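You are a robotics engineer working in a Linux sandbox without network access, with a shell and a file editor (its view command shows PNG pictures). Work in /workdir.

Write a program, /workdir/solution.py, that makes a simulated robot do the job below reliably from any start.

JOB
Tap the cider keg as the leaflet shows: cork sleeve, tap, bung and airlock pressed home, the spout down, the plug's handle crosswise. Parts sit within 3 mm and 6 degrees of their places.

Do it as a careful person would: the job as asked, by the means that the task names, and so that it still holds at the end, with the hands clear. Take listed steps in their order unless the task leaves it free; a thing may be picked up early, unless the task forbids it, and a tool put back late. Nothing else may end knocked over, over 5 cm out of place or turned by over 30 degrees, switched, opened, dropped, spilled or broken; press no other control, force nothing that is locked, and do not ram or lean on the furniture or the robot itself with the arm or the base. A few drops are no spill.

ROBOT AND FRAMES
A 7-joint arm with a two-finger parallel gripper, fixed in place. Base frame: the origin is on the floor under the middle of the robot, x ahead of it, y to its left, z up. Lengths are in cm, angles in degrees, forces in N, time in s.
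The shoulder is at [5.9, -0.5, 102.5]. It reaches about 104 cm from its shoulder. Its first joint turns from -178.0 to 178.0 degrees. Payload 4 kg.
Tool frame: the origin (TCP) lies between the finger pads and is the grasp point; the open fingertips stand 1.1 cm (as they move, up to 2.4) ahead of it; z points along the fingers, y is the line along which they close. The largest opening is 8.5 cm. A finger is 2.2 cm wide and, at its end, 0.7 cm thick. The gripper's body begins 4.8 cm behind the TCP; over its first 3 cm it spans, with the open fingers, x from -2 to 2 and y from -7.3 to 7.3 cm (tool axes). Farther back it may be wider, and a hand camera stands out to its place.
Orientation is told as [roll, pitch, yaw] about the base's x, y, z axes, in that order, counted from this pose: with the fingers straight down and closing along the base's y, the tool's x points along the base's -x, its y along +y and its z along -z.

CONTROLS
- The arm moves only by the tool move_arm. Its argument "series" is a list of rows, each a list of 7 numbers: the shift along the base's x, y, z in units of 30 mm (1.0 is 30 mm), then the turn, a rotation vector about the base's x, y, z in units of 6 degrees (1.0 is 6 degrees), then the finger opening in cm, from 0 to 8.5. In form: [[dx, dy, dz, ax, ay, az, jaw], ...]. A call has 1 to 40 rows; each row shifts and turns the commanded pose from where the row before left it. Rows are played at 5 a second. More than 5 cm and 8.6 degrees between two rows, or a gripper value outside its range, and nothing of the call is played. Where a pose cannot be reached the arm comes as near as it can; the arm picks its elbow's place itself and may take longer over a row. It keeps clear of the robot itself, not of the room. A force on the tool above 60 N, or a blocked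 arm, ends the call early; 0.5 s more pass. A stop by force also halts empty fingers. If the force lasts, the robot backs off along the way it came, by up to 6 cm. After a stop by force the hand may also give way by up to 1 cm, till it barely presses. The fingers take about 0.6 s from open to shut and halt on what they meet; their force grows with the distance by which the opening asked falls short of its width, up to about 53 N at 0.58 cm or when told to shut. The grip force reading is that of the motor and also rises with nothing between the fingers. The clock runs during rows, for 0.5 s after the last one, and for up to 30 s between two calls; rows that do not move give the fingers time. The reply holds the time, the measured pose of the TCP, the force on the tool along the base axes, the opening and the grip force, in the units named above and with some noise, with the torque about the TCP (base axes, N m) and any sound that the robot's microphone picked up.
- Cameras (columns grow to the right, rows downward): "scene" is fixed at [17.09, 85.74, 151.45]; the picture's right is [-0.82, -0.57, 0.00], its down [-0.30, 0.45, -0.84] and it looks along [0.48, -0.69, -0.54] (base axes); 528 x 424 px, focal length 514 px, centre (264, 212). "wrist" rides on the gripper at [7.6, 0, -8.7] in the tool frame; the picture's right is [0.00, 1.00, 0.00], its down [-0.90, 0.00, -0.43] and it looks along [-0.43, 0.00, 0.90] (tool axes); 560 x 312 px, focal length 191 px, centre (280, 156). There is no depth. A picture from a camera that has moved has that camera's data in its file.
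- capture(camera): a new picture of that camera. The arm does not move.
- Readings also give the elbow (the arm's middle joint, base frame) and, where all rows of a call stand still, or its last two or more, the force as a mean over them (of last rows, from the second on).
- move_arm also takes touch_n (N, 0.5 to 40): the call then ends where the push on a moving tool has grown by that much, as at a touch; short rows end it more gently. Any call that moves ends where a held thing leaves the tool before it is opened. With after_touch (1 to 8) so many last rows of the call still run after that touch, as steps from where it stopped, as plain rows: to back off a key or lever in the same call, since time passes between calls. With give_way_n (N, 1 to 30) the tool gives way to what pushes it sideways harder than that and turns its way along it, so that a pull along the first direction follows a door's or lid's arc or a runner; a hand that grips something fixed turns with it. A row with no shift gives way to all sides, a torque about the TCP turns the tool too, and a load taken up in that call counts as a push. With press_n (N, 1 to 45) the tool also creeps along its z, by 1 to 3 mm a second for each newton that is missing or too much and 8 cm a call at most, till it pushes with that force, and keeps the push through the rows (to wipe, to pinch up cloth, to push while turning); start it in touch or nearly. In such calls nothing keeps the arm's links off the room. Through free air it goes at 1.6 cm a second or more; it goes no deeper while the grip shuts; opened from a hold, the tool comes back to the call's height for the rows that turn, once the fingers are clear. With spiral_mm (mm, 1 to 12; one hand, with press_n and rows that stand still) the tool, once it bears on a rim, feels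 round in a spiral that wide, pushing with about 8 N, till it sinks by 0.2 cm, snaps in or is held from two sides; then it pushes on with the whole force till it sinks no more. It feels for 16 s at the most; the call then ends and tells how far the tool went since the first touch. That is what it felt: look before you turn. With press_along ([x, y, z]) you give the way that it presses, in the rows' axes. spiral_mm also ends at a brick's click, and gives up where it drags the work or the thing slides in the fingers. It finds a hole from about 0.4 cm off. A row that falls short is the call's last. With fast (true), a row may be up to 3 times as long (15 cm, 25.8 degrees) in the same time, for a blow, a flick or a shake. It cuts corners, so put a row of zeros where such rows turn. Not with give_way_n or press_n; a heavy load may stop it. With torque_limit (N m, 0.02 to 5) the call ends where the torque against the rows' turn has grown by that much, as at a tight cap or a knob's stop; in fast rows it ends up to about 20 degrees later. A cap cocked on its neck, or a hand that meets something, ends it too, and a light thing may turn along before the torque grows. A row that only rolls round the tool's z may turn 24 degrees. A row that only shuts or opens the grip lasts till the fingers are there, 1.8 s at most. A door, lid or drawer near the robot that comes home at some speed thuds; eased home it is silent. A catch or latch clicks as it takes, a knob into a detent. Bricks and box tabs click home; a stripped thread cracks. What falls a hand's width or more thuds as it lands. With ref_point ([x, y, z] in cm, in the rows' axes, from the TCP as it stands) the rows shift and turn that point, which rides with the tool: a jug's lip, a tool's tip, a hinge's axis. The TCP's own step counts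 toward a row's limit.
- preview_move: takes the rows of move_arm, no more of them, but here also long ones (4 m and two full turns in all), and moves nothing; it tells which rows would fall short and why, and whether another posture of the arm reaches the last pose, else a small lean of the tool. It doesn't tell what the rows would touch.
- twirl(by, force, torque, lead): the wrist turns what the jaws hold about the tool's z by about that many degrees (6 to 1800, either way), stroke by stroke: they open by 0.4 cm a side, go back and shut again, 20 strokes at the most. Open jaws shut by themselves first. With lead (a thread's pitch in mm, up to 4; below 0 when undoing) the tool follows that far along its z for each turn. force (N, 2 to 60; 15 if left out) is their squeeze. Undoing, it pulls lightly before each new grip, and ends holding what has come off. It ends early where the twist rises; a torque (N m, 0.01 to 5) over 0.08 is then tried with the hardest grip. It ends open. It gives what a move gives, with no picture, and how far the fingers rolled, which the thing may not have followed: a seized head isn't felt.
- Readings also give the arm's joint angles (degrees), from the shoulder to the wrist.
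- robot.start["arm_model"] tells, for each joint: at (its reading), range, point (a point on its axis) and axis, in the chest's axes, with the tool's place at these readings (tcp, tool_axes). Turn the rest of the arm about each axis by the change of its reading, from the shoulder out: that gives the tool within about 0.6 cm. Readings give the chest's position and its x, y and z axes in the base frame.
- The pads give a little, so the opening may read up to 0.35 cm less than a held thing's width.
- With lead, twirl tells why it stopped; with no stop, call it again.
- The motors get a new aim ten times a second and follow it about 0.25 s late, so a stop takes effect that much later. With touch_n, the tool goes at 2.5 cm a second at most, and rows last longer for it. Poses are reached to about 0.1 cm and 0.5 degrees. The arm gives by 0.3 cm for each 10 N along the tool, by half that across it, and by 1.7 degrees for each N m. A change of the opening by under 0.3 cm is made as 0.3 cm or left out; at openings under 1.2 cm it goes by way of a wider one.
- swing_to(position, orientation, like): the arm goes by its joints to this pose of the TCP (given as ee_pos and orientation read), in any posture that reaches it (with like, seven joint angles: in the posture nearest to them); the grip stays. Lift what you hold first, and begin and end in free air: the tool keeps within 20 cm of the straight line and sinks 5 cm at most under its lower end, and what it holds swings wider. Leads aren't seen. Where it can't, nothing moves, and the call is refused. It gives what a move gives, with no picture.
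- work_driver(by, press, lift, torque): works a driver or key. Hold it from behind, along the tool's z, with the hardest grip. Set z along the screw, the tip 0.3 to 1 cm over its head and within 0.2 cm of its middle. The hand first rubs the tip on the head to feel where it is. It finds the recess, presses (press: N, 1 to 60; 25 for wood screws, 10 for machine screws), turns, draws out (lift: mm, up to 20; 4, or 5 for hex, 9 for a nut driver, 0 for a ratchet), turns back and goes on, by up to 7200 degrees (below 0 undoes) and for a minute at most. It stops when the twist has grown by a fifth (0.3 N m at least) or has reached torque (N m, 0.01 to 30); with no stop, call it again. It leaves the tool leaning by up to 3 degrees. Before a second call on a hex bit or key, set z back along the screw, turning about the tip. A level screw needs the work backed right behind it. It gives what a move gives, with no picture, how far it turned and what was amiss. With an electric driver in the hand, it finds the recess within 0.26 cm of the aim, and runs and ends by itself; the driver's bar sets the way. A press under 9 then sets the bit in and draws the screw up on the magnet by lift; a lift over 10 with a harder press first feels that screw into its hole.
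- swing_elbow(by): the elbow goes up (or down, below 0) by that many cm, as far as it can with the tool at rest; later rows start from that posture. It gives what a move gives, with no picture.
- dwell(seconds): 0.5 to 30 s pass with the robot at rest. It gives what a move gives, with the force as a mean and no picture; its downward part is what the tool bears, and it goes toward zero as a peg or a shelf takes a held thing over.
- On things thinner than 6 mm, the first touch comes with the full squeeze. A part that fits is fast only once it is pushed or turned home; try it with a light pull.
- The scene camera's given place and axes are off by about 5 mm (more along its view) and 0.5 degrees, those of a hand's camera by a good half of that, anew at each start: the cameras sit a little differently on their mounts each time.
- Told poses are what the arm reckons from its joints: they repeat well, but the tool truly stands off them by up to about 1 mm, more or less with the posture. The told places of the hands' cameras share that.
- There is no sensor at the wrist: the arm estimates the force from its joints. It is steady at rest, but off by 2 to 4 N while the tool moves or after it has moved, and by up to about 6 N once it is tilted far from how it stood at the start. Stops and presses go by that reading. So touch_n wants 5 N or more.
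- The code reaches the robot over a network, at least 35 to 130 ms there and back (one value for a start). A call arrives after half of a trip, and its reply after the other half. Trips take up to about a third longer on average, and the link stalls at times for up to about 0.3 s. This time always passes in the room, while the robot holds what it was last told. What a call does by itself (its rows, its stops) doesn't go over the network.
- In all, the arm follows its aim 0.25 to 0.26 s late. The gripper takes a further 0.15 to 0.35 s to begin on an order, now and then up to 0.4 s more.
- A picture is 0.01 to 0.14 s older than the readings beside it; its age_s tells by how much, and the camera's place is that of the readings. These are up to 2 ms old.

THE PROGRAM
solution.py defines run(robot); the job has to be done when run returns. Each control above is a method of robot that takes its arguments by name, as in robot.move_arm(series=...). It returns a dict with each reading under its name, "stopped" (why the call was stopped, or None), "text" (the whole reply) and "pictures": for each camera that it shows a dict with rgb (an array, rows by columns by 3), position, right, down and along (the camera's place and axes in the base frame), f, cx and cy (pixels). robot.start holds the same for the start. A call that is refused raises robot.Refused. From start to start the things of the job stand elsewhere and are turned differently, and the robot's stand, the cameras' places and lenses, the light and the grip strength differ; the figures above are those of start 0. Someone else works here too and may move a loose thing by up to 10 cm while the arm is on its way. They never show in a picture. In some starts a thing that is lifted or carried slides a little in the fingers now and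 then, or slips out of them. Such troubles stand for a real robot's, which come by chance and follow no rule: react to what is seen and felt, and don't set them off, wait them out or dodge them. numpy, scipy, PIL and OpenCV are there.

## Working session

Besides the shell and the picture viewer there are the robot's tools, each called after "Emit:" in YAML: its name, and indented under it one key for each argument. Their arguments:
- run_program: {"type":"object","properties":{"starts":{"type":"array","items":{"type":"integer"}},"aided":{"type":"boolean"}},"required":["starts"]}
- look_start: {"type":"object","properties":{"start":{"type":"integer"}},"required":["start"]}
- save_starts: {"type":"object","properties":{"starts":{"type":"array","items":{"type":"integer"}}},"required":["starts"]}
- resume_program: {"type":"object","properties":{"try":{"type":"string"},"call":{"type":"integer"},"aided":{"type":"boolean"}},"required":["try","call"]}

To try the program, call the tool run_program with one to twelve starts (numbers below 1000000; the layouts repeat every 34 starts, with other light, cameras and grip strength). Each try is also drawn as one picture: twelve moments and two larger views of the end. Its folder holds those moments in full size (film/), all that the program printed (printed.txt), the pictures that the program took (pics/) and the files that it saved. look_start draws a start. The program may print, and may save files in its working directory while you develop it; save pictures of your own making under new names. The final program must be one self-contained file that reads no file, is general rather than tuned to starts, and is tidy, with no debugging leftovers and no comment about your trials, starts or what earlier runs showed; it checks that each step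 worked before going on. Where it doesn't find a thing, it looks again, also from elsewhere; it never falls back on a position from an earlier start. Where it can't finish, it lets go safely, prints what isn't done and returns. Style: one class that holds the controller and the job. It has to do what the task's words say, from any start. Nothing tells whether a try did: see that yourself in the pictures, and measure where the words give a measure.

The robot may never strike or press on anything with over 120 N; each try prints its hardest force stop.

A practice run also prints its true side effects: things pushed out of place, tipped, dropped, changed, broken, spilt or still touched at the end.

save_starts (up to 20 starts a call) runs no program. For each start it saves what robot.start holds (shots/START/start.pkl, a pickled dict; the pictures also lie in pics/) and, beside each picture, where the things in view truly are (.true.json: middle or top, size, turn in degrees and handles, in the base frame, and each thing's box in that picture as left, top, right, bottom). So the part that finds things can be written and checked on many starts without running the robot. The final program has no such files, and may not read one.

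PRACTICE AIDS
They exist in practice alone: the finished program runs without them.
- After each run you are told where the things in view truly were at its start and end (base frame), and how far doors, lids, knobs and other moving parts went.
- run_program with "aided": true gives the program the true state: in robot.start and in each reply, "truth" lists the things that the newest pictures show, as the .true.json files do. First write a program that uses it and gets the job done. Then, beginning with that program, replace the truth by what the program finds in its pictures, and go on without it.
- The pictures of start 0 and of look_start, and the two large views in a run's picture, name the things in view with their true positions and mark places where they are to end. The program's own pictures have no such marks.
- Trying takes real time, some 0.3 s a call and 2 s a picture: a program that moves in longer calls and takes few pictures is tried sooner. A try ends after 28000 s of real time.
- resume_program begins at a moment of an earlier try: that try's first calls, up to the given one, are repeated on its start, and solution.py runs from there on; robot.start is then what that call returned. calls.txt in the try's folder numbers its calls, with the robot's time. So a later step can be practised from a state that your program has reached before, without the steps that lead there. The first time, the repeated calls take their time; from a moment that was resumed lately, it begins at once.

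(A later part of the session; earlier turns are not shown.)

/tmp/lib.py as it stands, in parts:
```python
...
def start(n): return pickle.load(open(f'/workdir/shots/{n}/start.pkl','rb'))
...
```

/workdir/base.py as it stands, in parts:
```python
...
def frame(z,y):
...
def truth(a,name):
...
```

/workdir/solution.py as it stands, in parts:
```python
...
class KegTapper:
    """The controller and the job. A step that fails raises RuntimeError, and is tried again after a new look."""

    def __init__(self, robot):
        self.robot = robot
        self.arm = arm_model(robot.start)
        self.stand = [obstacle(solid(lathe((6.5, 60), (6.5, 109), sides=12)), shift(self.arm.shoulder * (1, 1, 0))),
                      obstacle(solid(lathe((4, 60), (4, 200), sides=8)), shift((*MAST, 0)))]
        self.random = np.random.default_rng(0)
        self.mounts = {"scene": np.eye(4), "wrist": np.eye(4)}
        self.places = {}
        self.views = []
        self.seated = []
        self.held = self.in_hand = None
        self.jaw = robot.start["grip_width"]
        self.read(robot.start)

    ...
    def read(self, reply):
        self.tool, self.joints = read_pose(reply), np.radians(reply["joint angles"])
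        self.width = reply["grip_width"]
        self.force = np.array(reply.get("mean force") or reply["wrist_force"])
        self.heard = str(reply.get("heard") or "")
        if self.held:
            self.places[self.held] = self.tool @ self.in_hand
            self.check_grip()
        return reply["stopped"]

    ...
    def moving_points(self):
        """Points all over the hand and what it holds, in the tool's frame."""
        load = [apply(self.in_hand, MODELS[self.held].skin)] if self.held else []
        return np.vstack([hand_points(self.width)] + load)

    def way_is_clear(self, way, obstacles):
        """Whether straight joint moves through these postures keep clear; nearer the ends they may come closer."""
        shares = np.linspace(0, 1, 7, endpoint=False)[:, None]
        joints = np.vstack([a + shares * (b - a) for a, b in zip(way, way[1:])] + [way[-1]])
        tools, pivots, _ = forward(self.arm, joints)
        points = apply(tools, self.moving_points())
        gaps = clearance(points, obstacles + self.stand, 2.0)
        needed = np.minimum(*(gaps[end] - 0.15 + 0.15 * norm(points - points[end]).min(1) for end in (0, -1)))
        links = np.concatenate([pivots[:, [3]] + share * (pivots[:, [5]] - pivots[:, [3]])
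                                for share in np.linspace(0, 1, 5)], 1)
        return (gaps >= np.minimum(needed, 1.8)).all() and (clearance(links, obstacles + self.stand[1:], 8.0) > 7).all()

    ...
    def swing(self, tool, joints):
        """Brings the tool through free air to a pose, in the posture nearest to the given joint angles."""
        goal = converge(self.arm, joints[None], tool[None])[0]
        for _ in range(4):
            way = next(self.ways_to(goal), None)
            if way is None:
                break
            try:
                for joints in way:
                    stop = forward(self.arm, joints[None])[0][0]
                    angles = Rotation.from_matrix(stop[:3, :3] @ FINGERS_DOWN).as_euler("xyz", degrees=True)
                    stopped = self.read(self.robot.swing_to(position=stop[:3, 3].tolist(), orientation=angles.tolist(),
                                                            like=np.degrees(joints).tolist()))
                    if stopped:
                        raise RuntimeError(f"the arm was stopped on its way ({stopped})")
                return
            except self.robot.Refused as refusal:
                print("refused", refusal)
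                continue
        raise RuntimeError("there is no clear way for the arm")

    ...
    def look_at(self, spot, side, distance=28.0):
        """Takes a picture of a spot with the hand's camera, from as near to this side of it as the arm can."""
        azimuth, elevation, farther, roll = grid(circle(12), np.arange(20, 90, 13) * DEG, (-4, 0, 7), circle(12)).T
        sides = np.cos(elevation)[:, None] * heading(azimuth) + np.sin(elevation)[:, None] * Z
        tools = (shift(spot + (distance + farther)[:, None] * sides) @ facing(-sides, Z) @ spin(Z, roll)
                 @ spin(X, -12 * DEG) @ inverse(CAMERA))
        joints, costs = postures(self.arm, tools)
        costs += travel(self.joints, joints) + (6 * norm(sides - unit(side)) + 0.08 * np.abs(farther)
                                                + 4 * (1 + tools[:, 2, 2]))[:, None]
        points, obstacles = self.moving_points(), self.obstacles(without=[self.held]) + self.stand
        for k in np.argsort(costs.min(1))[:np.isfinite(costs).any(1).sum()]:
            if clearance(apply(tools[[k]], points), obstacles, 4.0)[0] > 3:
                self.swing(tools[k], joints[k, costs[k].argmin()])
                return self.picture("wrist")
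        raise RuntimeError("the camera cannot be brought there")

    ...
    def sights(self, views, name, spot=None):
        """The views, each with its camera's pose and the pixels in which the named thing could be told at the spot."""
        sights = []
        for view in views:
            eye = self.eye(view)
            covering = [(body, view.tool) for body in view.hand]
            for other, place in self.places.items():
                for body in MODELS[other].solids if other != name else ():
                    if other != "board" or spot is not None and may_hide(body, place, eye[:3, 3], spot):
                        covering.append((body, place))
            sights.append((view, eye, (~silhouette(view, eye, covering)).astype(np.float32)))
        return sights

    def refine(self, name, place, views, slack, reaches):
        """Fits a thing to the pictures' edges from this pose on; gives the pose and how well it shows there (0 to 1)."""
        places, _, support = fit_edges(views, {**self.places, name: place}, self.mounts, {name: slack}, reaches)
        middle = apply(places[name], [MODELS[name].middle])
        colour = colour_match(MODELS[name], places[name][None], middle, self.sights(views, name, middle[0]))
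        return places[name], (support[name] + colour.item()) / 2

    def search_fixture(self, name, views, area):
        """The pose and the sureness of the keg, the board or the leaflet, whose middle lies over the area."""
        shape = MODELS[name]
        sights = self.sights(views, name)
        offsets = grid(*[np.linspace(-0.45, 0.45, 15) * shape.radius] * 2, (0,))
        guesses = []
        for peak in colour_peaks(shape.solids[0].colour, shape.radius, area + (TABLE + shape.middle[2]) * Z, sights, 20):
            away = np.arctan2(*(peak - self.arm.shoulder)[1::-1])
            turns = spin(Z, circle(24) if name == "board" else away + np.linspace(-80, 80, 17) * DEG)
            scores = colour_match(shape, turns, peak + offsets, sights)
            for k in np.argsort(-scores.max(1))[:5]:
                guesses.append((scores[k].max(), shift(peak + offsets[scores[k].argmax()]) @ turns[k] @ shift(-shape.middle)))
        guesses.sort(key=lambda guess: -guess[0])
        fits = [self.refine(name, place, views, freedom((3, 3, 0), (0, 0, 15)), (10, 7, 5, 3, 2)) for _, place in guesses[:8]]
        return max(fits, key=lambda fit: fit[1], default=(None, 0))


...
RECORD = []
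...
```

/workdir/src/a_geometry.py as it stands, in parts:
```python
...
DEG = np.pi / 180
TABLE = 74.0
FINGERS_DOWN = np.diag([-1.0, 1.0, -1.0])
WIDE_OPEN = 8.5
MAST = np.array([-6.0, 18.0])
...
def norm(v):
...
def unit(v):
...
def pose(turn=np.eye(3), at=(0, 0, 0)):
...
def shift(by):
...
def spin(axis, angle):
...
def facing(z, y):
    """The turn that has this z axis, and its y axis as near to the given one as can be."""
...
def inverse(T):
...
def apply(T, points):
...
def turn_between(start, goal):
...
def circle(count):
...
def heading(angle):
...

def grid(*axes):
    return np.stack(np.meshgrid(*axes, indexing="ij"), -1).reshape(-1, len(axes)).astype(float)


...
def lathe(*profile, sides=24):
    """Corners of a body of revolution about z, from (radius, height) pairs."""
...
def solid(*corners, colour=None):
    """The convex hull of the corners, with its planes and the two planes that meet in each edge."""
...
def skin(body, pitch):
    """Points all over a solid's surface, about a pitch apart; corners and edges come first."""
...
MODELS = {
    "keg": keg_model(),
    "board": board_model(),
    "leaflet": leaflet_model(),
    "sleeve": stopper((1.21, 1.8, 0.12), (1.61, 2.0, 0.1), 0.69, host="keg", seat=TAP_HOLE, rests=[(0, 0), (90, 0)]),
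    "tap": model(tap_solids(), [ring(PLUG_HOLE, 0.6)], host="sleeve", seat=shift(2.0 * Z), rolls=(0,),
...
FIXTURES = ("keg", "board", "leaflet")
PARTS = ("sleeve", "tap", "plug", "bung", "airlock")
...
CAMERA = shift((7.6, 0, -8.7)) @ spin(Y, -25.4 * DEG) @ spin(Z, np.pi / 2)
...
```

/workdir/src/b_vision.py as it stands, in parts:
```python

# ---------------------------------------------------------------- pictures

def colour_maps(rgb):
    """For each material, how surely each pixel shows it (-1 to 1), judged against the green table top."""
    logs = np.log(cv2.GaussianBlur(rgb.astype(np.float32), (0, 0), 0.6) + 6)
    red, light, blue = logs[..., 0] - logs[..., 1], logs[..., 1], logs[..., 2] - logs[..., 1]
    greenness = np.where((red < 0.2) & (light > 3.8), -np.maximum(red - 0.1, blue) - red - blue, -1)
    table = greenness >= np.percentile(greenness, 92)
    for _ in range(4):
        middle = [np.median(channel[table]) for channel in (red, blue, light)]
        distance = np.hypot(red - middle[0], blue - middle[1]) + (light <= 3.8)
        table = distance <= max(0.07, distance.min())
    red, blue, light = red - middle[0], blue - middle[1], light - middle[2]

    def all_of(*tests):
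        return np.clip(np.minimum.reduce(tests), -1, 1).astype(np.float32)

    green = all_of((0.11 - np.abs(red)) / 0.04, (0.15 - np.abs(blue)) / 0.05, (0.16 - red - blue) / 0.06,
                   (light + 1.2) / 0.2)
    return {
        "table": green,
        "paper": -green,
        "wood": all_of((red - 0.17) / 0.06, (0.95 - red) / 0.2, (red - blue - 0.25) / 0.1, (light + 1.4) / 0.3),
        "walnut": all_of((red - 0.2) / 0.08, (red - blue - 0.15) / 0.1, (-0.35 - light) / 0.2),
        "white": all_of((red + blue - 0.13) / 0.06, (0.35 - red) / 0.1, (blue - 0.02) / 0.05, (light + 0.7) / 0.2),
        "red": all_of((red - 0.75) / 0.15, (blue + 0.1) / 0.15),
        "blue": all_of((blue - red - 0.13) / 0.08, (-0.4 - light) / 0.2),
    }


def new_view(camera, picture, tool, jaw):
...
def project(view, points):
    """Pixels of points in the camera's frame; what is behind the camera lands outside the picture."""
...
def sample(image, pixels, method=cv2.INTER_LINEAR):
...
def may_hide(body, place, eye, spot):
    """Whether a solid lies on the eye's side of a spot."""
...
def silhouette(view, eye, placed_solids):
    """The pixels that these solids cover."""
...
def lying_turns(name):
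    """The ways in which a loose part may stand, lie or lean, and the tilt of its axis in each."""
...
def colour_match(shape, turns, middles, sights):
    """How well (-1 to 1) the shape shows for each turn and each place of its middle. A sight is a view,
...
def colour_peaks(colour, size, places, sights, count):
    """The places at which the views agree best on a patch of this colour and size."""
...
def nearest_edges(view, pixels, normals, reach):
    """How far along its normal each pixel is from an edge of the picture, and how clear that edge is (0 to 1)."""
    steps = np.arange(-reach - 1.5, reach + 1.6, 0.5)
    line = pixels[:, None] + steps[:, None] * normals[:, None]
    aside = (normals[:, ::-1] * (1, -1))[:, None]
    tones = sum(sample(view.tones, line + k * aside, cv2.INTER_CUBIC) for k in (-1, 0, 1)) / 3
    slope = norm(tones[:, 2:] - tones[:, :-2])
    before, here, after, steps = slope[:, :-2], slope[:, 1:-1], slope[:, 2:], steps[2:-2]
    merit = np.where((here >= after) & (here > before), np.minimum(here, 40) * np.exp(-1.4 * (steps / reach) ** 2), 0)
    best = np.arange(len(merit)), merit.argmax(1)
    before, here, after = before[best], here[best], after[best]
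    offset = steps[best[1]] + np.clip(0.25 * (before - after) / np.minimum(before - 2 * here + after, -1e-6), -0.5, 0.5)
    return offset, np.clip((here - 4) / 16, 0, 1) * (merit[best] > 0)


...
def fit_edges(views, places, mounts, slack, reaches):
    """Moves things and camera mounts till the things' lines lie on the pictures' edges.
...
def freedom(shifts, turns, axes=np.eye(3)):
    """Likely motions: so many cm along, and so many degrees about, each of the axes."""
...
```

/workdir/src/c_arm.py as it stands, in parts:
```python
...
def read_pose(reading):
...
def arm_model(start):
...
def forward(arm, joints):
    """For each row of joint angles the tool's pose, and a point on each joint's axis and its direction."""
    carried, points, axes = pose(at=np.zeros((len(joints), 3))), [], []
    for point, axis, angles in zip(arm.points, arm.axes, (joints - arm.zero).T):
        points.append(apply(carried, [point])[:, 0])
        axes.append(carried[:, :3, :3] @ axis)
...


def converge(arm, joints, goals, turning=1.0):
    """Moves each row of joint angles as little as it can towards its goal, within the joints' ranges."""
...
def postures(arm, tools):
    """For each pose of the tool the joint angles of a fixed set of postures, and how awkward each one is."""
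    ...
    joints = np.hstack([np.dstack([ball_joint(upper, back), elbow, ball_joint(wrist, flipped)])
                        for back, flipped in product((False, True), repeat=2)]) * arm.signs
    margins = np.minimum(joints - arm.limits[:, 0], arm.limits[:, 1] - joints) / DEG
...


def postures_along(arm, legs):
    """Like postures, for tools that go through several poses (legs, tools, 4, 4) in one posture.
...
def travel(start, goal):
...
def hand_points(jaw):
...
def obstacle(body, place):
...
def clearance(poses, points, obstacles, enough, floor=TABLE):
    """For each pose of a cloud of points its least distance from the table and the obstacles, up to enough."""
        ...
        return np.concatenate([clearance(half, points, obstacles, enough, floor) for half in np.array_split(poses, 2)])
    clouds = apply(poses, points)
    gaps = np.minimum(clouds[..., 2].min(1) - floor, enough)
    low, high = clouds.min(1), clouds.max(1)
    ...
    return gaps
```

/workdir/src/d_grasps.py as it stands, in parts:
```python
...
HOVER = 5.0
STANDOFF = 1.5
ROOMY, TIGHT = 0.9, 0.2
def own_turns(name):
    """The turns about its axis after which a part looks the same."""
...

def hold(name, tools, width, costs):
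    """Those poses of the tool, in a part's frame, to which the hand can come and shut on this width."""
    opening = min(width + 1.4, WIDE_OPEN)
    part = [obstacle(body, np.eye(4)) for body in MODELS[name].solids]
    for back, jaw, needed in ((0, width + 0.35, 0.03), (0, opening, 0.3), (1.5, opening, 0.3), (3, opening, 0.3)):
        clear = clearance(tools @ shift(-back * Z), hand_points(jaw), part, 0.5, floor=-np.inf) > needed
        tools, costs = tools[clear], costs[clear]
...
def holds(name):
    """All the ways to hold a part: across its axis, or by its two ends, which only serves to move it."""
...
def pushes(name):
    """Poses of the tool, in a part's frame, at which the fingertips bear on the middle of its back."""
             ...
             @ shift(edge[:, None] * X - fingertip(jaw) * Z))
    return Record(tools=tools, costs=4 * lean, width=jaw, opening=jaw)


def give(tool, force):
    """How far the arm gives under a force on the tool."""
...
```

```bash
cd /workdir && python - <<'EOF'
p='src/d_grasps.py'; s=open(p).read()
s=s.replace('''    return Record(tools=tools, costs=4 * lean, width=jaw, opening=jaw)
''','''    clear = clearance(shift(0.3 * Z) @ tools, hand_points(jaw), own_obstacles(name), 0.5, floor=-np.inf) > 0.05
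    return Record(tools=tools[clear], costs=4 * lean[clear], width=jaw, opening=jaw)
''')
s=s.replace('''def hold(name''','''def own_obstacles(name):
    return [obstacle(body, np.eye(4)) for body in MODELS[name].solids]


def hold(name''')
s=s.replace('''    part = [obstacle(body, np.eye(4)) for body in MODELS[name].solids]
    for back''','''    for back''').replace("hand_points(jaw), part, 0.5,","hand_points(jaw), own_obstacles(name), 0.5,")
open(p,'w').write(s)
EOF
cat > src/e_class.py <<'EOF'


class KegTapper:
    """The controller and the job. A step that fails raises RuntimeError, and is tried again after a new look."""

    def __init__(self, robot):
        self.robot = robot
        self.arm = arm_model(robot.start)
        self.stand = [obstacle(solid(lathe((6.5, 60), (6.5, 109), sides=12)), shift(self.arm.shoulder * (1, 1, 0))),
                      obstacle(solid(lathe((4, 60), (4, 200), sides=8)), shift((*MAST, 0)))]
        self.random = np.random.default_rng(0)
        self.mounts = {"scene": np.eye(4), "wrist": np.eye(4)}
        self.places = {}
        self.views = []
        self.seated = []
        self.held = self.in_hand = self.held_width = None
        self.jaw = robot.start["grip_width"]
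        self.read(robot.start)

    # ------------------------------------------------------------ moving

    def read(self, reply):
        """Takes in a reply, notices a lost part, and gives why the call was stopped, if it was."""
        self.tool, self.joints = read_pose(reply), np.radians(reply["joint angles"])
        self.width = reply["grip_width"]
        self.force = np.array(reply.get("mean force") or reply["wrist_force"])
        self.snapped = "snap" in str(reply.get("heard"))
        if self.held and self.width < 0.3:
            name, self.held = self.held, None
            raise RuntimeError(f"the {name} has slipped out of the fingers")
        if self.held:
            self.places[self.held] = self.tool @ self.in_hand
        return reply["stopped"]

    def move(self, goal, pace=1.0, **options):
        """Moves the tool in a straight line, by at most so many cm a row."""
        way, turn = (goal - self.tool)[:3, 3], turn_between(self.tool, goal)
        count = int(min(max(norm(way) / pace, norm(turn) / (4 * DEG)), 39)) + 1
        row = [*(way / 3 / count).tolist(), *(turn / (6 * DEG) / count).tolist(), self.jaw]
        return self.read(self.robot.move_arm(series=[row] * count, **options))

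    def go(self, goal):
        """Moves through what should be free air, and makes sure that the tool has arrived."""
        for _ in range(4):
            stopped = self.move(goal, touch_n=12)
            miss = norm((goal - self.tool)[:3, 3]) + 6 * norm(turn_between(self.tool, goal))
            if stopped and "left the tool" not in stopped:
                raise RuntimeError(f"the hand has met something ({stopped})")
            if miss < 0.07:
                break
        if miss > 0.4:
            raise RuntimeError("the arm has fallen short")

    def grip(self, jaw):
        self.jaw = float(jaw)
        for _ in range(3):
            before = self.width
            self.read(self.robot.move_arm(series=[[0, 0, 0, 0, 0, 0, self.jaw]] * 2))
            if abs(self.width - jaw) < 0.2 or abs(self.width - before) < 0.05:
                break

    def obstacles(self, without=None):
        return self.stand + [obstacle(body, place) for name, place in self.places.items() if name != without
                             for body in MODELS[name].bulk]

    def moving_points(self):
        """Points all over the hand and what it holds, in the tool's frame."""
        load = [apply(self.in_hand, MODELS[self.held].skin)] if self.held else []
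        return np.vstack([hand_points(self.width)] + load)

    def way_is_clear(self, way, obstacles):
        """Whether straight joint moves through these postures keep clear; nearer the ends they may come closer."""
        shares = np.linspace(0, 1, 7, endpoint=False)[:, None]
        joints = np.vstack([a + shares * (b - a) for a, b in zip(way, way[1:])] + [way[-1]])
        tools, pivots, _ = forward(self.arm, joints)
        gaps = clearance(tools, self.moving_points(), obstacles, 2.0)
        points = apply(tools, self.moving_points())
        needed = np.minimum(*(gaps[end] - 0.15 + 0.15 * norm(points - points[end]).min(1) for end in (0, -1)))
        forearm = np.vstack([pivots[:, 3] + share * (pivots[:, 5] - pivots[:, 3]) for share in np.linspace(0, 1, 5)])
        return (gaps >= np.minimum(needed, 1.8)).all() and clearance(np.eye(4)[None], forearm, obstacles[1:], 8.0) > 7

    def way_to(self, goal):
        """A clear chain of postures to the goal, in which the TCP rises, goes straight across and sinks."""
        obstacles = self.obstacles(without=self.held)
        ends = forward(self.arm, np.array([self.joints, goal]))[0]
        count = 2 + int(np.abs(goal - self.joints).max() / (35 * DEG) + norm(ends[1, :3, 3] - ends[0, :3, 3]) / 25)
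        shares = np.linspace(0, 1, count)[:, None]
        for attempt in range(48):
            even = self.joints + shares * (goal - self.joints)
            even += (attempt >= 24) * np.sin(np.pi * shares) * self.random.normal(0, 20 * DEG, 7)
            corners = ends[:, :3, 3] - (attempt >= 8) * self.random.uniform(0, 8, (2, 1)) * ends[:, :3, 2]
            corners += (attempt >= 16) * self.random.normal(0, 5, (2, 3)) * (1, 1, 0)
            corners[:, 2] = np.maximum(corners[:, 2], TABLE + 8 + 5.5 * (attempt % 8))
            stops = pose(forward(self.arm, even)[0][:, :3, :3], corners[0] + shares * (corners[1] - corners[0]))
            way = [self.joints]
            for joints in [*converge(self.arm, even, stops, turning=0.1), goal]:
                if np.abs(joints - way[-1]).max() > 1 * DEG:
                    way.append(joints)
            if np.abs(np.diff(way, axis=0)).max(initial=0) < 70 * DEG and self.way_is_clear(way, obstacles):
                return way[1:]
        return None

    def swing(self, *tools):
        """Brings the tool through free air to the first pose, in a posture from which it can go on to the others."""
        (joints,), (costs,) = postures_along(self.arm, np.array(tools)[:, None])
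        for _ in range(8):
            best = (costs + travel(self.joints, joints)).argmin()
            if np.isinf(costs[best]):
                break
            costs[np.abs(joints - joints[best]).max(1) < 25 * DEG] = np.inf
            way = self.way_to(converge(self.arm, joints[[best]], tools[0][None])[0])
            if way is not None and all(self.swing_step(posture) for posture in way):
                return
        raise RuntimeError("there is no clear way for the arm")

    def swing_step(self, joints):
        """Goes to a posture; gives whether the robot accepted it."""
        tool = forward(self.arm, joints[None])[0][0]
        angles = Rotation.from_matrix(tool[:3, :3] @ FINGERS_DOWN).as_euler("xyz", degrees=True)
        try:
            stopped = self.read(self.robot.swing_to(position=tool[:3, 3].tolist(), orientation=angles.tolist(),
                                                    like=np.degrees(joints).tolist()))
        except self.robot.Refused:
            return False
        if stopped:
            raise RuntimeError(f"the arm was stopped on its way ({stopped})")
        return True

    # ------------------------------------------------------------ looking

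    def picture(self, camera):
        return new_view(camera, self.robot.capture(camera=camera)["pictures"][camera], self.tool, self.width)

    def look_at(self, spot, side, distance=28.0):
        """Takes a picture of a spot with the hand's camera, from as near to this side of it as the arm can."""
        azimuth, elevation, farther, roll = grid(circle(12), np.arange(20, 90, 13) * DEG, (-4, 0, 7), circle(12)).T
        sides = slope(azimuth, elevation)
        tools = (shift(spot + (distance + farther)[:, None] * sides) @ facing(-sides, Z) @ spin(Z, roll)
                 @ spin(X, -12 * DEG) @ inverse(CAMERA))
        joints, awkward = postures(self.arm, tools)
        costs = (awkward + travel(self.joints, joints)).min(1)
        costs += 6 * norm(sides - unit(side)) + 0.08 * np.abs(farther) + 4 * (1 + tools[:, 2, 2])
        points, obstacles = self.moving_points(), self.obstacles(without=self.held)
        for k in np.argsort(costs)[:np.isfinite(costs).sum()]:
            if clearance(tools[[k]], points, obstacles, 4.0) > 2.5:
                self.swing(tools[k])
                return self.picture("wrist")
        raise RuntimeError("the camera cannot be brought there")

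    def eye(self, view):
        return view.told @ self.mounts[view.camera]

    def sights(self, views, name, spot=None):
        """The views, each with its camera's pose and the pixels in which the named thing could be told at the spot."""
        sights = []
        for view in views:
            eye = self.eye(view)
            covering = [(body, view.tool) for body in view.hand]
            for other, place in self.places.items():
                for body in MODELS[other].solids if other != name else ():
                    if other != "board" or spot is not None and may_hide(body, place, eye[:3, 3], spot):
                        covering.append((body, place))
            sights.append((view, eye, (~silhouette(view, eye, covering)).astype(np.float32)))
        return sights

    def refine(self, name, place, views, slack, reaches):
        """Fits a thing to the pictures' edges from this pose on; gives the pose and how well it shows there (0 to 1)."""
        places, _, support = fit_edges(views, {**self.places, name: place}, self.mounts, {name: slack}, reaches)
        middle = apply(places[name], [MODELS[name].middle])
        colour = colour_match(MODELS[name], places[name][None], middle, self.sights(views, name, middle[0]))
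        return places[name], (support[name] + colour.item()) / 2

    def search_fixture(self, name, views, area):
        """The pose and the sureness of the keg, the board or the leaflet, whose middle lies over the area."""
        shape = MODELS[name]
        sights = self.sights(views, name)
        offsets = grid(*[np.linspace(-0.45, 0.45, 15) * shape.radius] * 2, (0,))
        guesses = []
        for peak in colour_peaks(shape.solids[0].colour, shape.radius, area + shape.middle[2] * Z, sights, 20):
            away = bearing(peak - self.arm.shoulder)
            turns = spin(Z, circle(24) if name == "board" else away + np.linspace(-80, 80, 17) * DEG)
            scores = colour_match(shape, turns, peak + offsets, sights)
            for k in np.argsort(-scores.max(1))[:5]:
                guesses.append((scores[k].max(), shift(peak + offsets[scores[k].argmax()]) @ turns[k] @ shift(-shape.middle)))
        guesses.sort(key=lambda guess: -guess[0])
        fits = [self.refine(name, place, views, freedom((3, 3, 0), (0, 0, 15)), (10, 7, 5, 3, 2)) for _, place in guesses[:8]]
        return max(fits, key=lambda fit: fit[1], default=(None, 0))

    def search_part(self, name, views, area):
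        """The pose and the sureness of a loose part, however it lies, whose middle is over the area."""
        shape, (turns, tilts) = MODELS[name], lying_turns(name)
        lowest = apply(turns, shape.corners - shape.middle)[..., 2].min(1)
        offsets = grid(*[np.linspace(-0.85, 0.85, 13) * min(shape.radius, 4)] * 2, np.arange(1, 4.6, 0.7))
        guesses = []
        for peak in colour_peaks(shape.solids[-1].colour, 3.5, np.vstack([area + 2 * Z, area + 3.8 * Z]),
                                 self.sights(views, name), 8):
            middles = offsets + (*peak[:2], TABLE)
            on_board = (np.abs(apply(inverse(self.places["board"]), middles)[:, :2]) < (9, 11)).all(1)
            gaps = lowest[:, None] + offsets[:, 2]
            scores = colour_match(shape, turns, middles, self.sights(views, name, peak))
            scores[(gaps < -0.45) | (gaps > 0.45 + 3.4 * on_board)] = -1
            for tilt in np.unique(tilts):
                for k in np.argsort(-scores.max(1) * (tilts == tilt))[:2]:
                    guesses.append((scores[k].max(), shift(middles[scores[k].argmax()]) @ turns[k] @ shift(-shape.middle)))
        guesses.sort(key=lambda guess: -guess[0])
        fits = [self.refine(name, place, views, freedom(0.5, 15), (6, 4, 3, 2)) for _, place in guesses[:20]]
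        place, _ = max(fits, key=lambda fit: fit[1], default=(None, 0))
        return self.refine(name, place, views, freedom(0.5, 15), (3, 2, 1.5, 1.5)) if fits else (None, 0)

    def middle(self, name):
        return apply(self.places[name], MODELS[name].middle)

    def bare_table(self, views):
        """A mask over the places of AREA: where the views agree on bare table."""
        green = counted = 0
        for view, eye, valid in self.sights(views, None):
            pixels = project(view, apply(inverse(eye), AREA))
            seen = sample(valid, pixels)
            green, counted = green + seen * sample(cv2.blur(view.colours["table"], (3, 3)), pixels), counted + seen
        bare = cv2.medianBlur((green > 0.5 * counted + 0.1).astype(np.uint8), 5)
        _, patches, sizes, _ = cv2.connectedComponentsWithStats(bare)
        return (patches == 1 + sizes[1:, cv2.CC_STAT_AREA].argmax()).astype(np.uint8)

    def table_top(self, views):
        """The places of AREA that belong to the table."""
        mask = self.bare_table(views)
        return AREA[cv2.fillConvexPoly(mask, cv2.convexHull(cv2.findNonZero(mask)), 1) > 0]

    def find_fixtures(self):
        """Finds the keg, the board and the leaflet roughly, in the scene's picture and if need be from above."""
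        views = [self.picture("scene")]
        distance = norm(AREA[::2, ::2, :2] - self.arm.shoulder[:2])
        area = AREA[::2, ::2][(distance > 28) & (distance < 110)]
        for direction in np.array((30, -10, 60, -50, 0)) * DEG:
            for name in FIXTURES:
                if name not in self.places:
                    place, sureness = self.search_fixture(name, views, area)
                    self.places.update({name: place} if sureness > 0.33 else {})
            if "keg" in self.places and "board" in self.places:
                return
            spot = self.arm.shoulder * (1, 1, 0) + 55 * heading(direction) + TABLE * Z
            views = views[1:] + [self.look_at(spot, slope(direction + np.pi, 70 * DEG), 50), self.picture("scene")]
        raise RuntimeError("the keg and the board are not to be seen")

    def survey(self):
        """Looks over the table from several sides: finds the fixtures, the cameras' mounts and the loose parts."""
        self.grip(WIDE_OPEN)
        self.find_fixtures()
        board, keg = self.places["board"], self.places["keg"]
        back = bearing(self.arm.shoulder - board[:3, 3])
        views = [self.look_at(apply(board, (0, 4, 2)), slope(back - 60 * DEG, 60 * DEG)),
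                 self.look_at(apply(board, (6, 0, 2)), slope(back + np.pi, 70 * DEG)),
                 self.look_at(apply(board, (0, -6, 2)), slope(back + 60 * DEG, 60 * DEG)),
                 self.look_at(apply(keg, (-8, 0, 12)), slope(bearing(-keg[:3, 0]) - 20 * DEG, 45 * DEG), 24)]
        self.views = views + [self.picture("scene")]
        for name, reach in (("board", 14), ("keg", 0 if self.seated else 5)):
            area = AREA[norm(AREA - self.places[name][:3, 3]) < reach]
            place, sureness = self.search_fixture(name, views, area) if reach else (None, 0)
            self.places.update({name: place} if sureness > 0.45 else {})
        self.calibrate()
        area = self.table_top(self.views)
        for name in ("tap", "sleeve", "bung", "airlock", "plug"):
            if name not in self.seated:
                self.places.pop(name, None)
                place, sureness = self.search_part(name, self.views, area)
                self.places.update({name: place} if sureness > SURE else {})

    def calibrate(self):
        """Fits the fixtures and the two cameras' mounts to the survey's pictures."""
        flat = freedom((1, 1, 0), (0, 0, 3))
        near = {"keg": flat, "board": flat, "wrist": freedom(0.3, 0.3)}
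        far = {"scene": freedom((0.5, 0.5, 1), 0.5), **({"leaflet": 2 * flat} if "leaflet" in self.places else {})}
        before, fixtures = self.places["keg"], {name: self.places[name] for name in FIXTURES if name in self.places}
        for views, slack, reaches in ((self.views[:-1], near, (4, 3, 2, 2, 1.5)),
                                      (self.views, {**far, "keg": flat / 999, "board": flat / 999}, (10, 7, 5, 3)),
                                      (self.views, {**near, **far}, (3, 2, 2, 1.5))):
            fixtures, self.mounts, _ = fit_edges(views, fixtures, self.mounts, slack, reaches)
        self.places.update(fixtures)
        self.places.update({name: fixtures["keg"] @ inverse(before) @ self.places[name] for name in self.seated})

    def find(self, name):
        """Finds a loose part anew: near where it was last, then all round the keg and the board."""
        last = self.middle(name) if name in self.places else self.middle("board")
        self.places.pop(name, None)
        spots = [last, *apply(self.places["keg"], [(-16, 0, 0), (0, 12, 0), (0, -12, 0), (16, 0, 0)]),
                 *apply(self.places["board"], [(14, 0, 0), (0, 16, 0), (-10, 0, 0)])]
        area, views = self.table_top(self.views), []
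        self.grip(WIDE_OPEN)
        for spot in spots:
            for _ in range(3):
                side = bearing(spot - self.places["keg"][:3, 3]) + self.random.uniform(-1.5, 1.5)
                views.append(self.look_at((*spot[:2], TABLE + 2), slope(side, 55 * DEG), 22))
                place, sureness = self.search_part(name, views[-3:] + [self.picture("scene")], area)
                if sureness < 0.4:
                    break
                before, spot = spot, apply(place, MODELS[name].middle)
                if sureness > SURE and len(views) > 1 and norm((spot - before)[:2]) < 3:
                    self.places[name] = place
                    return
        raise RuntimeError(f"the {name} is not to be seen")

    def look_in_hand(self, view):
        """Fits the held part anew, which may have slid or swivelled between the pads."""
        name, fits = self.held, []
        centre = shift(apply(self.in_hand, MODELS[name].middle))
        guesses = grid((0, -0.7, 0.7), (0, -0.7, 0.7), np.array((0, -20, 20, -40, 40)) * DEG)
        for x, z, angle in guesses:
            guess = shift((x, 0, z)) @ centre @ spin(Y, angle) @ inverse(centre) @ self.in_hand
            slack = freedom((0.3, 0.15, 0.3), (1, 6, 1), guess[:3, :3].T)
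            places, _, support = fit_edges([view], {**self.places, name: self.tool @ guess}, self.mounts, {name: slack},
                                           (7, 5, 3, 2, 1.5, 1.5))
            fits.append((support[name], places[name]))
            if fits[0][0] > 0.6:
                break
        self.places[name] = max(fits, key=lambda fit: fit[0])[1]
        self.in_hand = inverse(self.tool) @ self.places[name]

    # ------------------------------------------------------------ planning

    def rate(self, name, way, tools, carry=None):
        """How poor each pose of the tool is for taking or leaving a part (inf: impossible). The empty hand comes
        and goes along its z axis; with the part it does so too, or goes by carry."""
        backs = [tools @ shift(-back * Z) for back in (0, 2, HOVER)]
        legs = [(poses, hand_points(way.opening)) for poses in backs] + [(tools, hand_points(way.width))]
        if carry is not None:
            legs += [(shift(share * carry) @ tools, hand_points(way.width)) for share in (1, 0.5, -0.3 / norm(carry))]
        joints, awkward = postures_along(self.arm, [backs[2], tools, legs[-3][0]])
        costs = (awkward + 0.5 * travel(self.joints, joints)).min(1) + 1.5 * (1 + tools[:, 2, 2])
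        gaps, obstacles = np.full(len(tools), ROOMY), self.obstacles(without=name)
        for poses, points in legs:
            alive = np.isfinite(costs) & (gaps > TIGHT)
            gaps[alive] = np.minimum(gaps[alive], clearance(poses[alive], points, obstacles, ROOMY))
        return np.where(gaps > TIGHT, costs + 4 * (1 - gaps / ROOMY), np.inf)

    def rate_all(self, name, way, place, carry=None):
        """For each grasp of a way to hold, the best pose of the tool at a part's place, and how poor it is."""
        tools = place @ own_turns(name)[:, None] @ way.tools
        costs = self.rate(name, way, tools.reshape(-1, 4, 4), carry).reshape(tools.shape[:2])
        return tools[costs.argmin(0), np.arange(len(way.tools))], costs.min(0)

    def seat(self, name):
        return self.places[MODELS[name].host] @ MODELS[name].seat

    def plan(self, name, goal, carry):
        """The best grasp with which a part can be taken where it lies and left at the goal, or None."""
        best = Record(cost=np.inf)
        for way in holds(name):
            if way.costs.min() + 3 < best.cost:
                tools, costs = self.rate_all(name, way, self.places[name])
                some = np.isfinite(costs)
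                if some.any():
                    way = Record(**{**vars(way), "tools": way.tools[some]}, )
                    costs = (costs + way.costs)[some] + self.rate_all(name, way, goal, carry)[1]
                    if costs.min() < best.cost:
                        best = Record(cost=costs.min(), tool=tools[some][costs.argmin()], width=way.width, opening=way.opening)
        return best if np.isfinite(best.cost) else None

    def resting_places(self, name):
        """Poses at which a part could be laid down on bare table, clear of all else; the better ones first."""
        shape = MODELS[name]
        room = cv2.distanceTransform(self.bare_table(self.views + [self.picture("scene")]), cv2.DIST_L2, 5) * AREA_PITCH
        for other in self.places.keys() - {name}:
            for corner in apply(self.places[other], MODELS[other].skin[::20]):
                room = np.minimum(room, norm(AREA[..., :2] - corner[:2]))
        costs = (np.maximum(0, 14 - room) + 0.25 * np.abs(norm(AREA[..., :2] - self.arm.shoulder[:2]) - 52)
                 + 0.05 * norm(AREA - self.middle(name)) + 99 * (room < 5))
        for _ in range(3):
            spot = AREA.reshape(-1, 3)[costs.argmin()]
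            costs[norm(AREA - spot) < 6] += 99
            for (tilt, roll), yaw in product(shape.rests, np.array((0, 70, -70, 180)) * DEG):
                turn = spin(Z, bearing(self.arm.shoulder - spot) + yaw) @ spin(Y, tilt * DEG) @ spin(Z, roll * DEG)
                under = apply(turn, shape.middle) * (1, 1, 0) + apply(turn, shape.corners)[:, 2].min() * Z
                yield shift(spot - under) @ turn

    # ------------------------------------------------------------ handling

    def pick(self, name, grasp):
        """Takes a part and lifts it; gives False if a close look shows it elsewhere than it was thought to be."""
        thought, lift = self.places[name], shift(-HOVER * Z)
        self.grip(WIDE_OPEN)
        self.swing(grasp.tool @ lift @ shift(-2 * Z), grasp.tool)
        place, sureness = self.refine(name, thought, [self.picture("wrist")], freedom(0.25, 4), (7, 5, 3, 2, 1.5, 1.5))
        if sureness < SURE or norm(apply(place, MODELS[name].middle) - self.middle(name)) > 0.6:
            return False
        self.places[name] = place
        tool = shift(apply(place @ inverse(thought), grasp.tool[:3, 3]) - grasp.tool[:3, 3]) @ grasp.tool
        self.grip(grasp.opening)
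        self.go(tool @ lift)
        self.go(tool)
        self.grip(0)
        if not -0.45 < self.width - grasp.width < 0.3:
            self.grip(grasp.opening)
            self.go(tool @ lift)
            return False
        self.held, self.in_hand, self.held_way = name, inverse(grasp.tool) @ thought, grasp
        self.views = self.views[-5:]
        self.go(tool @ lift)
        self.look_in_hand(self.picture("wrist"))
        return True

    def bring(self, place, carry):
        """Brings the held part to a place, short of it by carry; gives the turn about its axis that it has there."""
        way = Record(tools=inverse(self.in_hand)[None], width=self.held_way.width, opening=self.held_way.opening)
        (tool,), (cost,) = self.rate_all(self.held, way, place, carry)
        if np.isinf(cost):
            return None
        self.swing(shift(carry) @ tool, tool, tool @ shift(-HOVER * Z))
        return inverse(place) @ tool @ self.in_hand

    def let_go(self):
        self.held = None
        self.grip(self.held_way.opening)
        self.go(self.tool @ shift(-HOVER * Z))

    def lay_down(self, places):
        """Lays the held part down at the first of these places at which the hand can leave it."""
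        for place in places:
            turn = self.bring(place, 3 * Z)
            if turn is not None:
                self.look_in_hand(self.picture("wrist"))
                tool = place @ turn @ inverse(self.in_hand)
                self.go(shift(0.6 * Z) @ tool)
                self.move(shift(-0.1 * Z) @ tool, pace=0.1, touch_n=6)
                self.let_go()
                return
        raise RuntimeError(f"there is no place to lay the {self.held} down")

    def fetch(self, name):
        """Takes a part so that it can be put in; one that lies badly for that is first laid down elsewhere."""
        for _ in range(8):
            if name not in self.places:
                self.find(name)
            grasp = self.plan(name, self.seat(name), self.way_in(name))
            rests = [] if grasp else list(self.resting_places(name))
            while not grasp and rests:
                grasp = self.plan(name, rests[0], 3 * Z)
                rests = rests if grasp else rests[1:]
            if not grasp:
                raise RuntimeError(f"the hand cannot get at the {name}")
            if not self.pick(name, grasp):
                self.find(name)
            elif rests:
                self.lay_down(rests)
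            else:
                return
        raise RuntimeError(f"the {name} could not be taken")

    def way_in(self, name):
        return (MODELS[name].nose + STANDOFF) * self.seat(name)[:3, 2]

    def push(self, axis, rest, limit, done):
        """Pushes along the axis, a little harder each step and giving way sideways, till done() or the limit."""
        wanted = 10
        for _ in range(30):
            if done() or (rest - self.force) @ axis > limit:
                break
            wanted = min(wanted + 4, max((rest - self.force) @ axis, 6) + 8, limit + 5)
            self.move(shift(give(self.tool, wanted * axis - (rest - self.force))) @ self.tool, pace=0.2)

    def ease(self, rest):
        """Backs off till the tool no longer pushes."""
        for _ in range(5):
            if norm(self.force - rest) > 4:
                self.move(shift(give(self.tool, self.force - rest)) @ self.tool, pace=0.3)

    def insert(self, name):
        """Puts the held part into its hole and pushes it as far as the grip allows; gives whether it snapped in."""
        shape = MODELS[name]
        turn = self.bring(self.seat(name), self.way_in(name))
        if turn is None:
            self.lay_down(self.resting_places(name))
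            raise RuntimeError(f"the {name} has shifted in the fingers")

        def tool_at(height, aside=(0, 0, 0)):
            return self.seat(name) @ shift(height * Z + aside) @ turn @ inverse(self.in_hand)

        def height():
            return apply(inverse(self.seat(name)), self.places[name][:3, 3])[2]

        inward = -self.seat(name)[:3, 2]
        for aside in [np.zeros(3), *(0.17 * heading(circle(6))), *(0.34 * heading(circle(10)))]:
            self.go(tool_at(shape.nose + 0.7, aside))
            self.look_in_hand(self.picture("wrist"))
            self.go(tool_at(shape.nose + 0.5, aside))
            rest = self.force
            self.move(tool_at(0, aside), pace=0.25, touch_n=7)
            self.push(inward, rest, 12, lambda: height() < shape.nose - 0.7)
            if height() < shape.nose - 0.5:
                break
            self.ease(rest)
        else:
            raise RuntimeError(f"the {name} does not go into its hole")
        self.push(inward, rest, 35, lambda: self.snapped or height() < -0.3)
        snapped = self.snapped
        self.ease(rest)
        self.let_go()
        return snapped

    def inspect(self, name):
        """Looks at a part in its hole from two sides; gives how far it stands out and how far it is turned wrongly."""
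        seat = self.seat(name)
        spot, front = apply(seat, MODELS[name].middle), bearing(-self.places["keg"][:3, 0])
        self.grip(WIDE_OPEN)
        views = [self.look_at(spot, slope(front + side * DEG, 45 * DEG), 17) for side in (-55, 55)]
        turn = min(own_turns(name), key=lambda turn: norm(turn_between(seat @ turn, self.places[name])))
        slack = {name: freedom((0.1, 0.1, 0.6), (1.5, 1.5, 8)), "wrist": freedom(0.05, 0.1), "keg": freedom(0.001, 0.001)}
        fits = [fit_edges(views, {**self.places, name: seat @ shift(out * Z) @ turn}, self.mounts, slack, (5, 3, 2, 1.5, 1.5))
                for out in (0, 0.5, 1)]
        places, _, support = max(fits, key=lambda fit: fit[2][name])
        self.places[name] = places[name]
        error = inverse(seat @ turn) @ places[name]
        return Record(out=error[2, 3], error=error, support=support[name])

    def fit(self, name):
        self.fetch(name)
        snapped = self.insert(name)
        self.seated.append(name)
        return self.inspect(name)

    def run(self):
        self.survey()
        for name in PARTS:
            self.fit(name)


def run(robot):
    KegTapper(robot).run()
EOF
python - <<'EOF'
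p='/workdir/src/a_geometry.py'; s=open(p).read()
s=s.replace('''def grid(*axes):''','''def bearing(v):
    return np.arctan2(v[1], v[0])


def slope(azimuth, elevation):
    return np.cos(elevation)[..., None] * heading(azimuth) + np.sin(elevation)[..., None] * Z


def grid(*axes):''')
open(p,'w').write(s)
p='/workdir/src/b_vision.py'; s=open(p).read()
s=s.replace('''def colour_maps(rgb):''','''AREA_PITCH = 0.75
AREA = grid(np.arange(10, 115, AREA_PITCH), np.arange(-105, 105, AREA_PITCH), (TABLE,)).reshape(140, 280, 3)
SURE = 0.56


def colour_maps(rgb):''')
s=s.replace("slope = norm(tones","change = norm(tones").replace("slope[:, :-2], slope[:, 1:-1], slope[:, 2:]","change[:, :-2], change[:, 1:-1], change[:, 2:]")
open(p,'w').write(s)
p='/workdir/src/c_arm.py'; s=open(p).read()
s=s.replace('''    clouds = apply(poses, points)
    gaps = np.minimum(clouds[..., 2].min(1)''','''    clouds = apply(poses, points)
    gaps = np.minimum(clouds[..., 2].min(1)''')
open(p,'w').write(s)
EOF
cat > dbg.py <<'EOF'


import pickle, time, functools, traceback
np.set_printoptions(precision=2, suppress=True, linewidth=220)
LOG = open("log.txt", "w"); RECORD = []; STATE = Record(depth=0, call=0, t=0, truth={})
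TRUE = {'tap plug':'plug','cork sleeve':'sleeve','wooden tap':'tap','wooden bung':'bung','white airlock':'airlock','fittings board':'board','leaflet':'leaflet'}
def log(*a): print("  " * STATE.depth + " ".join(str(x) for x in a), file=LOG, flush=True)
def short(x):
    if isinstance(x, np.ndarray) and x.shape == (4, 4): return f"<{x[:3,3]} z{x[:3,2]} y{x[:3,1]}>"
    if isinstance(x, np.ndarray): return str(x) if x.size < 8 else "arr"
    if isinstance(x, (float, np.floating)): return "%.2f" % x
    if isinstance(x, tuple): return "(" + ", ".join(short(v) for v in x) + ")"
    if isinstance(x, Record): return "view" if hasattr(x, "tones") else "{" + " ".join(f"{k}={short(v)}" for k, v in vars(x).items()) + "}"
    if isinstance(x, list): return f"[{len(x)}]"
    return str(x)[:60]
def trace(name, args=True):
    f = getattr(KegTapper, name)
    @functools.wraps(f)
    def g(self, *a, **k):
        log(f"> {name}", *([short(x) for x in a] if args else a[:1] if a and isinstance(a[0], str) else []), f"@{STATE.call} t{STATE.t:.0f}"); STATE.depth += 1; t0 = time.process_time()
        try: r = f(self, *a, **k)
        except RuntimeError as e: log("RAISE", e); raise
        finally: STATE.depth -= 1
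        if r is not None: log(f"< {name}", short(r), "cpu %.1f" % (time.process_time() - t0))
        return r
    setattr(KegTapper, name, g)
for n in ("survey", "find", "fetch", "pick", "bring", "lay_down", "let_go", "insert", "inspect", "push", "ease", "press", "fit", "recover", "give_up", "plan", "search_part", "search_fixture", "settle", "aim"):
    if hasattr(KegTapper, n): trace(n, args=n == "pick")
_read = KegTapper.read
def read(self, reply):
    STATE.t = reply["time_s"]
    try: return _read(self, reply)
    finally:
        extra = ""
        name = self.held
        if name and MODELS[name].host in self.places:
            e = apply(inverse(self.seat(name)), self.places[name][:3, 3])
            if norm(e) < 6: extra = f"rel {e} F {-self.force @ self.seat(name)[:3,:3]}"
        if not getattr(STATE, "swing", 0) or reply["stopped"] or reply.get("heard"):
            log(f"#{STATE.call}", self.tool[:3, 3], f"w{self.width:.2f}", extra or f"f {self.force}", str(reply["stopped"] or "")[:50], reply.get("heard") or "", "PICS" if reply.get("pictures") else "")
KegTapper.read = read
_step = KegTapper.swing_step
def step(self, j):
    STATE.swing = 1
    try: r = _step(self, j)
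    finally: STATE.swing = 0
    if not r: log("REFUSED swing", np.degrees(j))
    return r
KegTapper.swing_step = step
def picture(self, camera):
    reply = self.robot.capture(camera=camera)
    for t in reply.get("truth") or []: STATE.truth[TRUE[t["name"]]] = t
    RECORD.append(dict(call=STATE.call, camera=camera, picture=dict(reply["pictures"][camera]), tool=self.tool, width=self.width, truth=reply.get("truth"), joints=self.joints,
                       places=dict(self.places), mounts=dict(self.mounts), held=self.held, in_hand=self.in_hand, seated=list(self.seated)))
    log(f"#{STATE.call} picture {camera} no {len(RECORD) - 1}")
    return new_view(camera, reply["pictures"][camera], self.tool, self.width)
KegTapper.picture = picture
_lih = KegTapper.look_in_hand
def lih(self, view):
    before = self.in_hand; r = _lih(self, view); d = self.in_hand @ inverse(before); m = MODELS[self.held].middle
    t = STATE.truth.get(self.held)
    log("in hand", self.held, "shift", apply(self.in_hand, m) - apply(before, m), "turn", np.degrees(turn_between(before, self.in_hand)), short(r), "err", t and self.middle(self.held) - t["centre"])
    return r
KegTapper.look_in_hand = lih
class Counted:
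    def __init__(self, robot): self.r = robot; self.start = robot.start; self.Refused = robot.Refused
    def __getattr__(self, n):
        def f(**k):
            STATE.call += 1
            return getattr(self.r, n)(**k)
        return f
def run(robot):
    k = KegTapper(Counted(robot))
    try: k.run()
    except Exception: traceback.print_exc(limit=-4); log(traceback.format_exc())
    pickle.dump(dict(start={a: b for a, b in robot.start.items() if a != "pictures"}, shots=RECORD, places=k.places), open("all.pkl", "wb"))
EOF
cat src/[a-y]_*.py dbg.py > solution.py && python -c "import solution" && rm -f log.txt
```

```text
(no output)
```

Emit:
run_program:
  starts: [0]
  aided: true

```text
start 0: the program ran to its end; ended at 533 s after 374 calls; force stops 0; side effects: none; picture: runs/013_start0/film.png
truly, at the start (base frame, cm): tap plug middle [67.9, 18.7, 76.5], turned 30.0 degrees; cork sleeve middle [51.5, 25.6, 76.4], turned -90.0 degrees; wooden tap middle [52.3, 15.6, 78.1], turned -90.0 degrees; wooden bung middle [58.7, 37.9, 75.7], turned -142.0 degrees; white airlock middle [66.3, 11.9, 75.6], turned -178.0 degrees
truly, at the end (base frame, cm): tap plug middle [52.9, -3.5, 84.0], turned -90.0 degrees; cork sleeve middle [58.9, -2.0, 84.0], turned -90.0 degrees; wooden tap middle [53.9, -1.5, 84.0], turned -55.0 degrees; wooden bung middle [69.3, -2.2, 95.8], turned -159.0 degrees; white airlock middle [69.3, -2.9, 99.2], turned 79.0 degrees; fittings board middle [53.8, 19.6, 75.7], turned -90.0 degrees
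```

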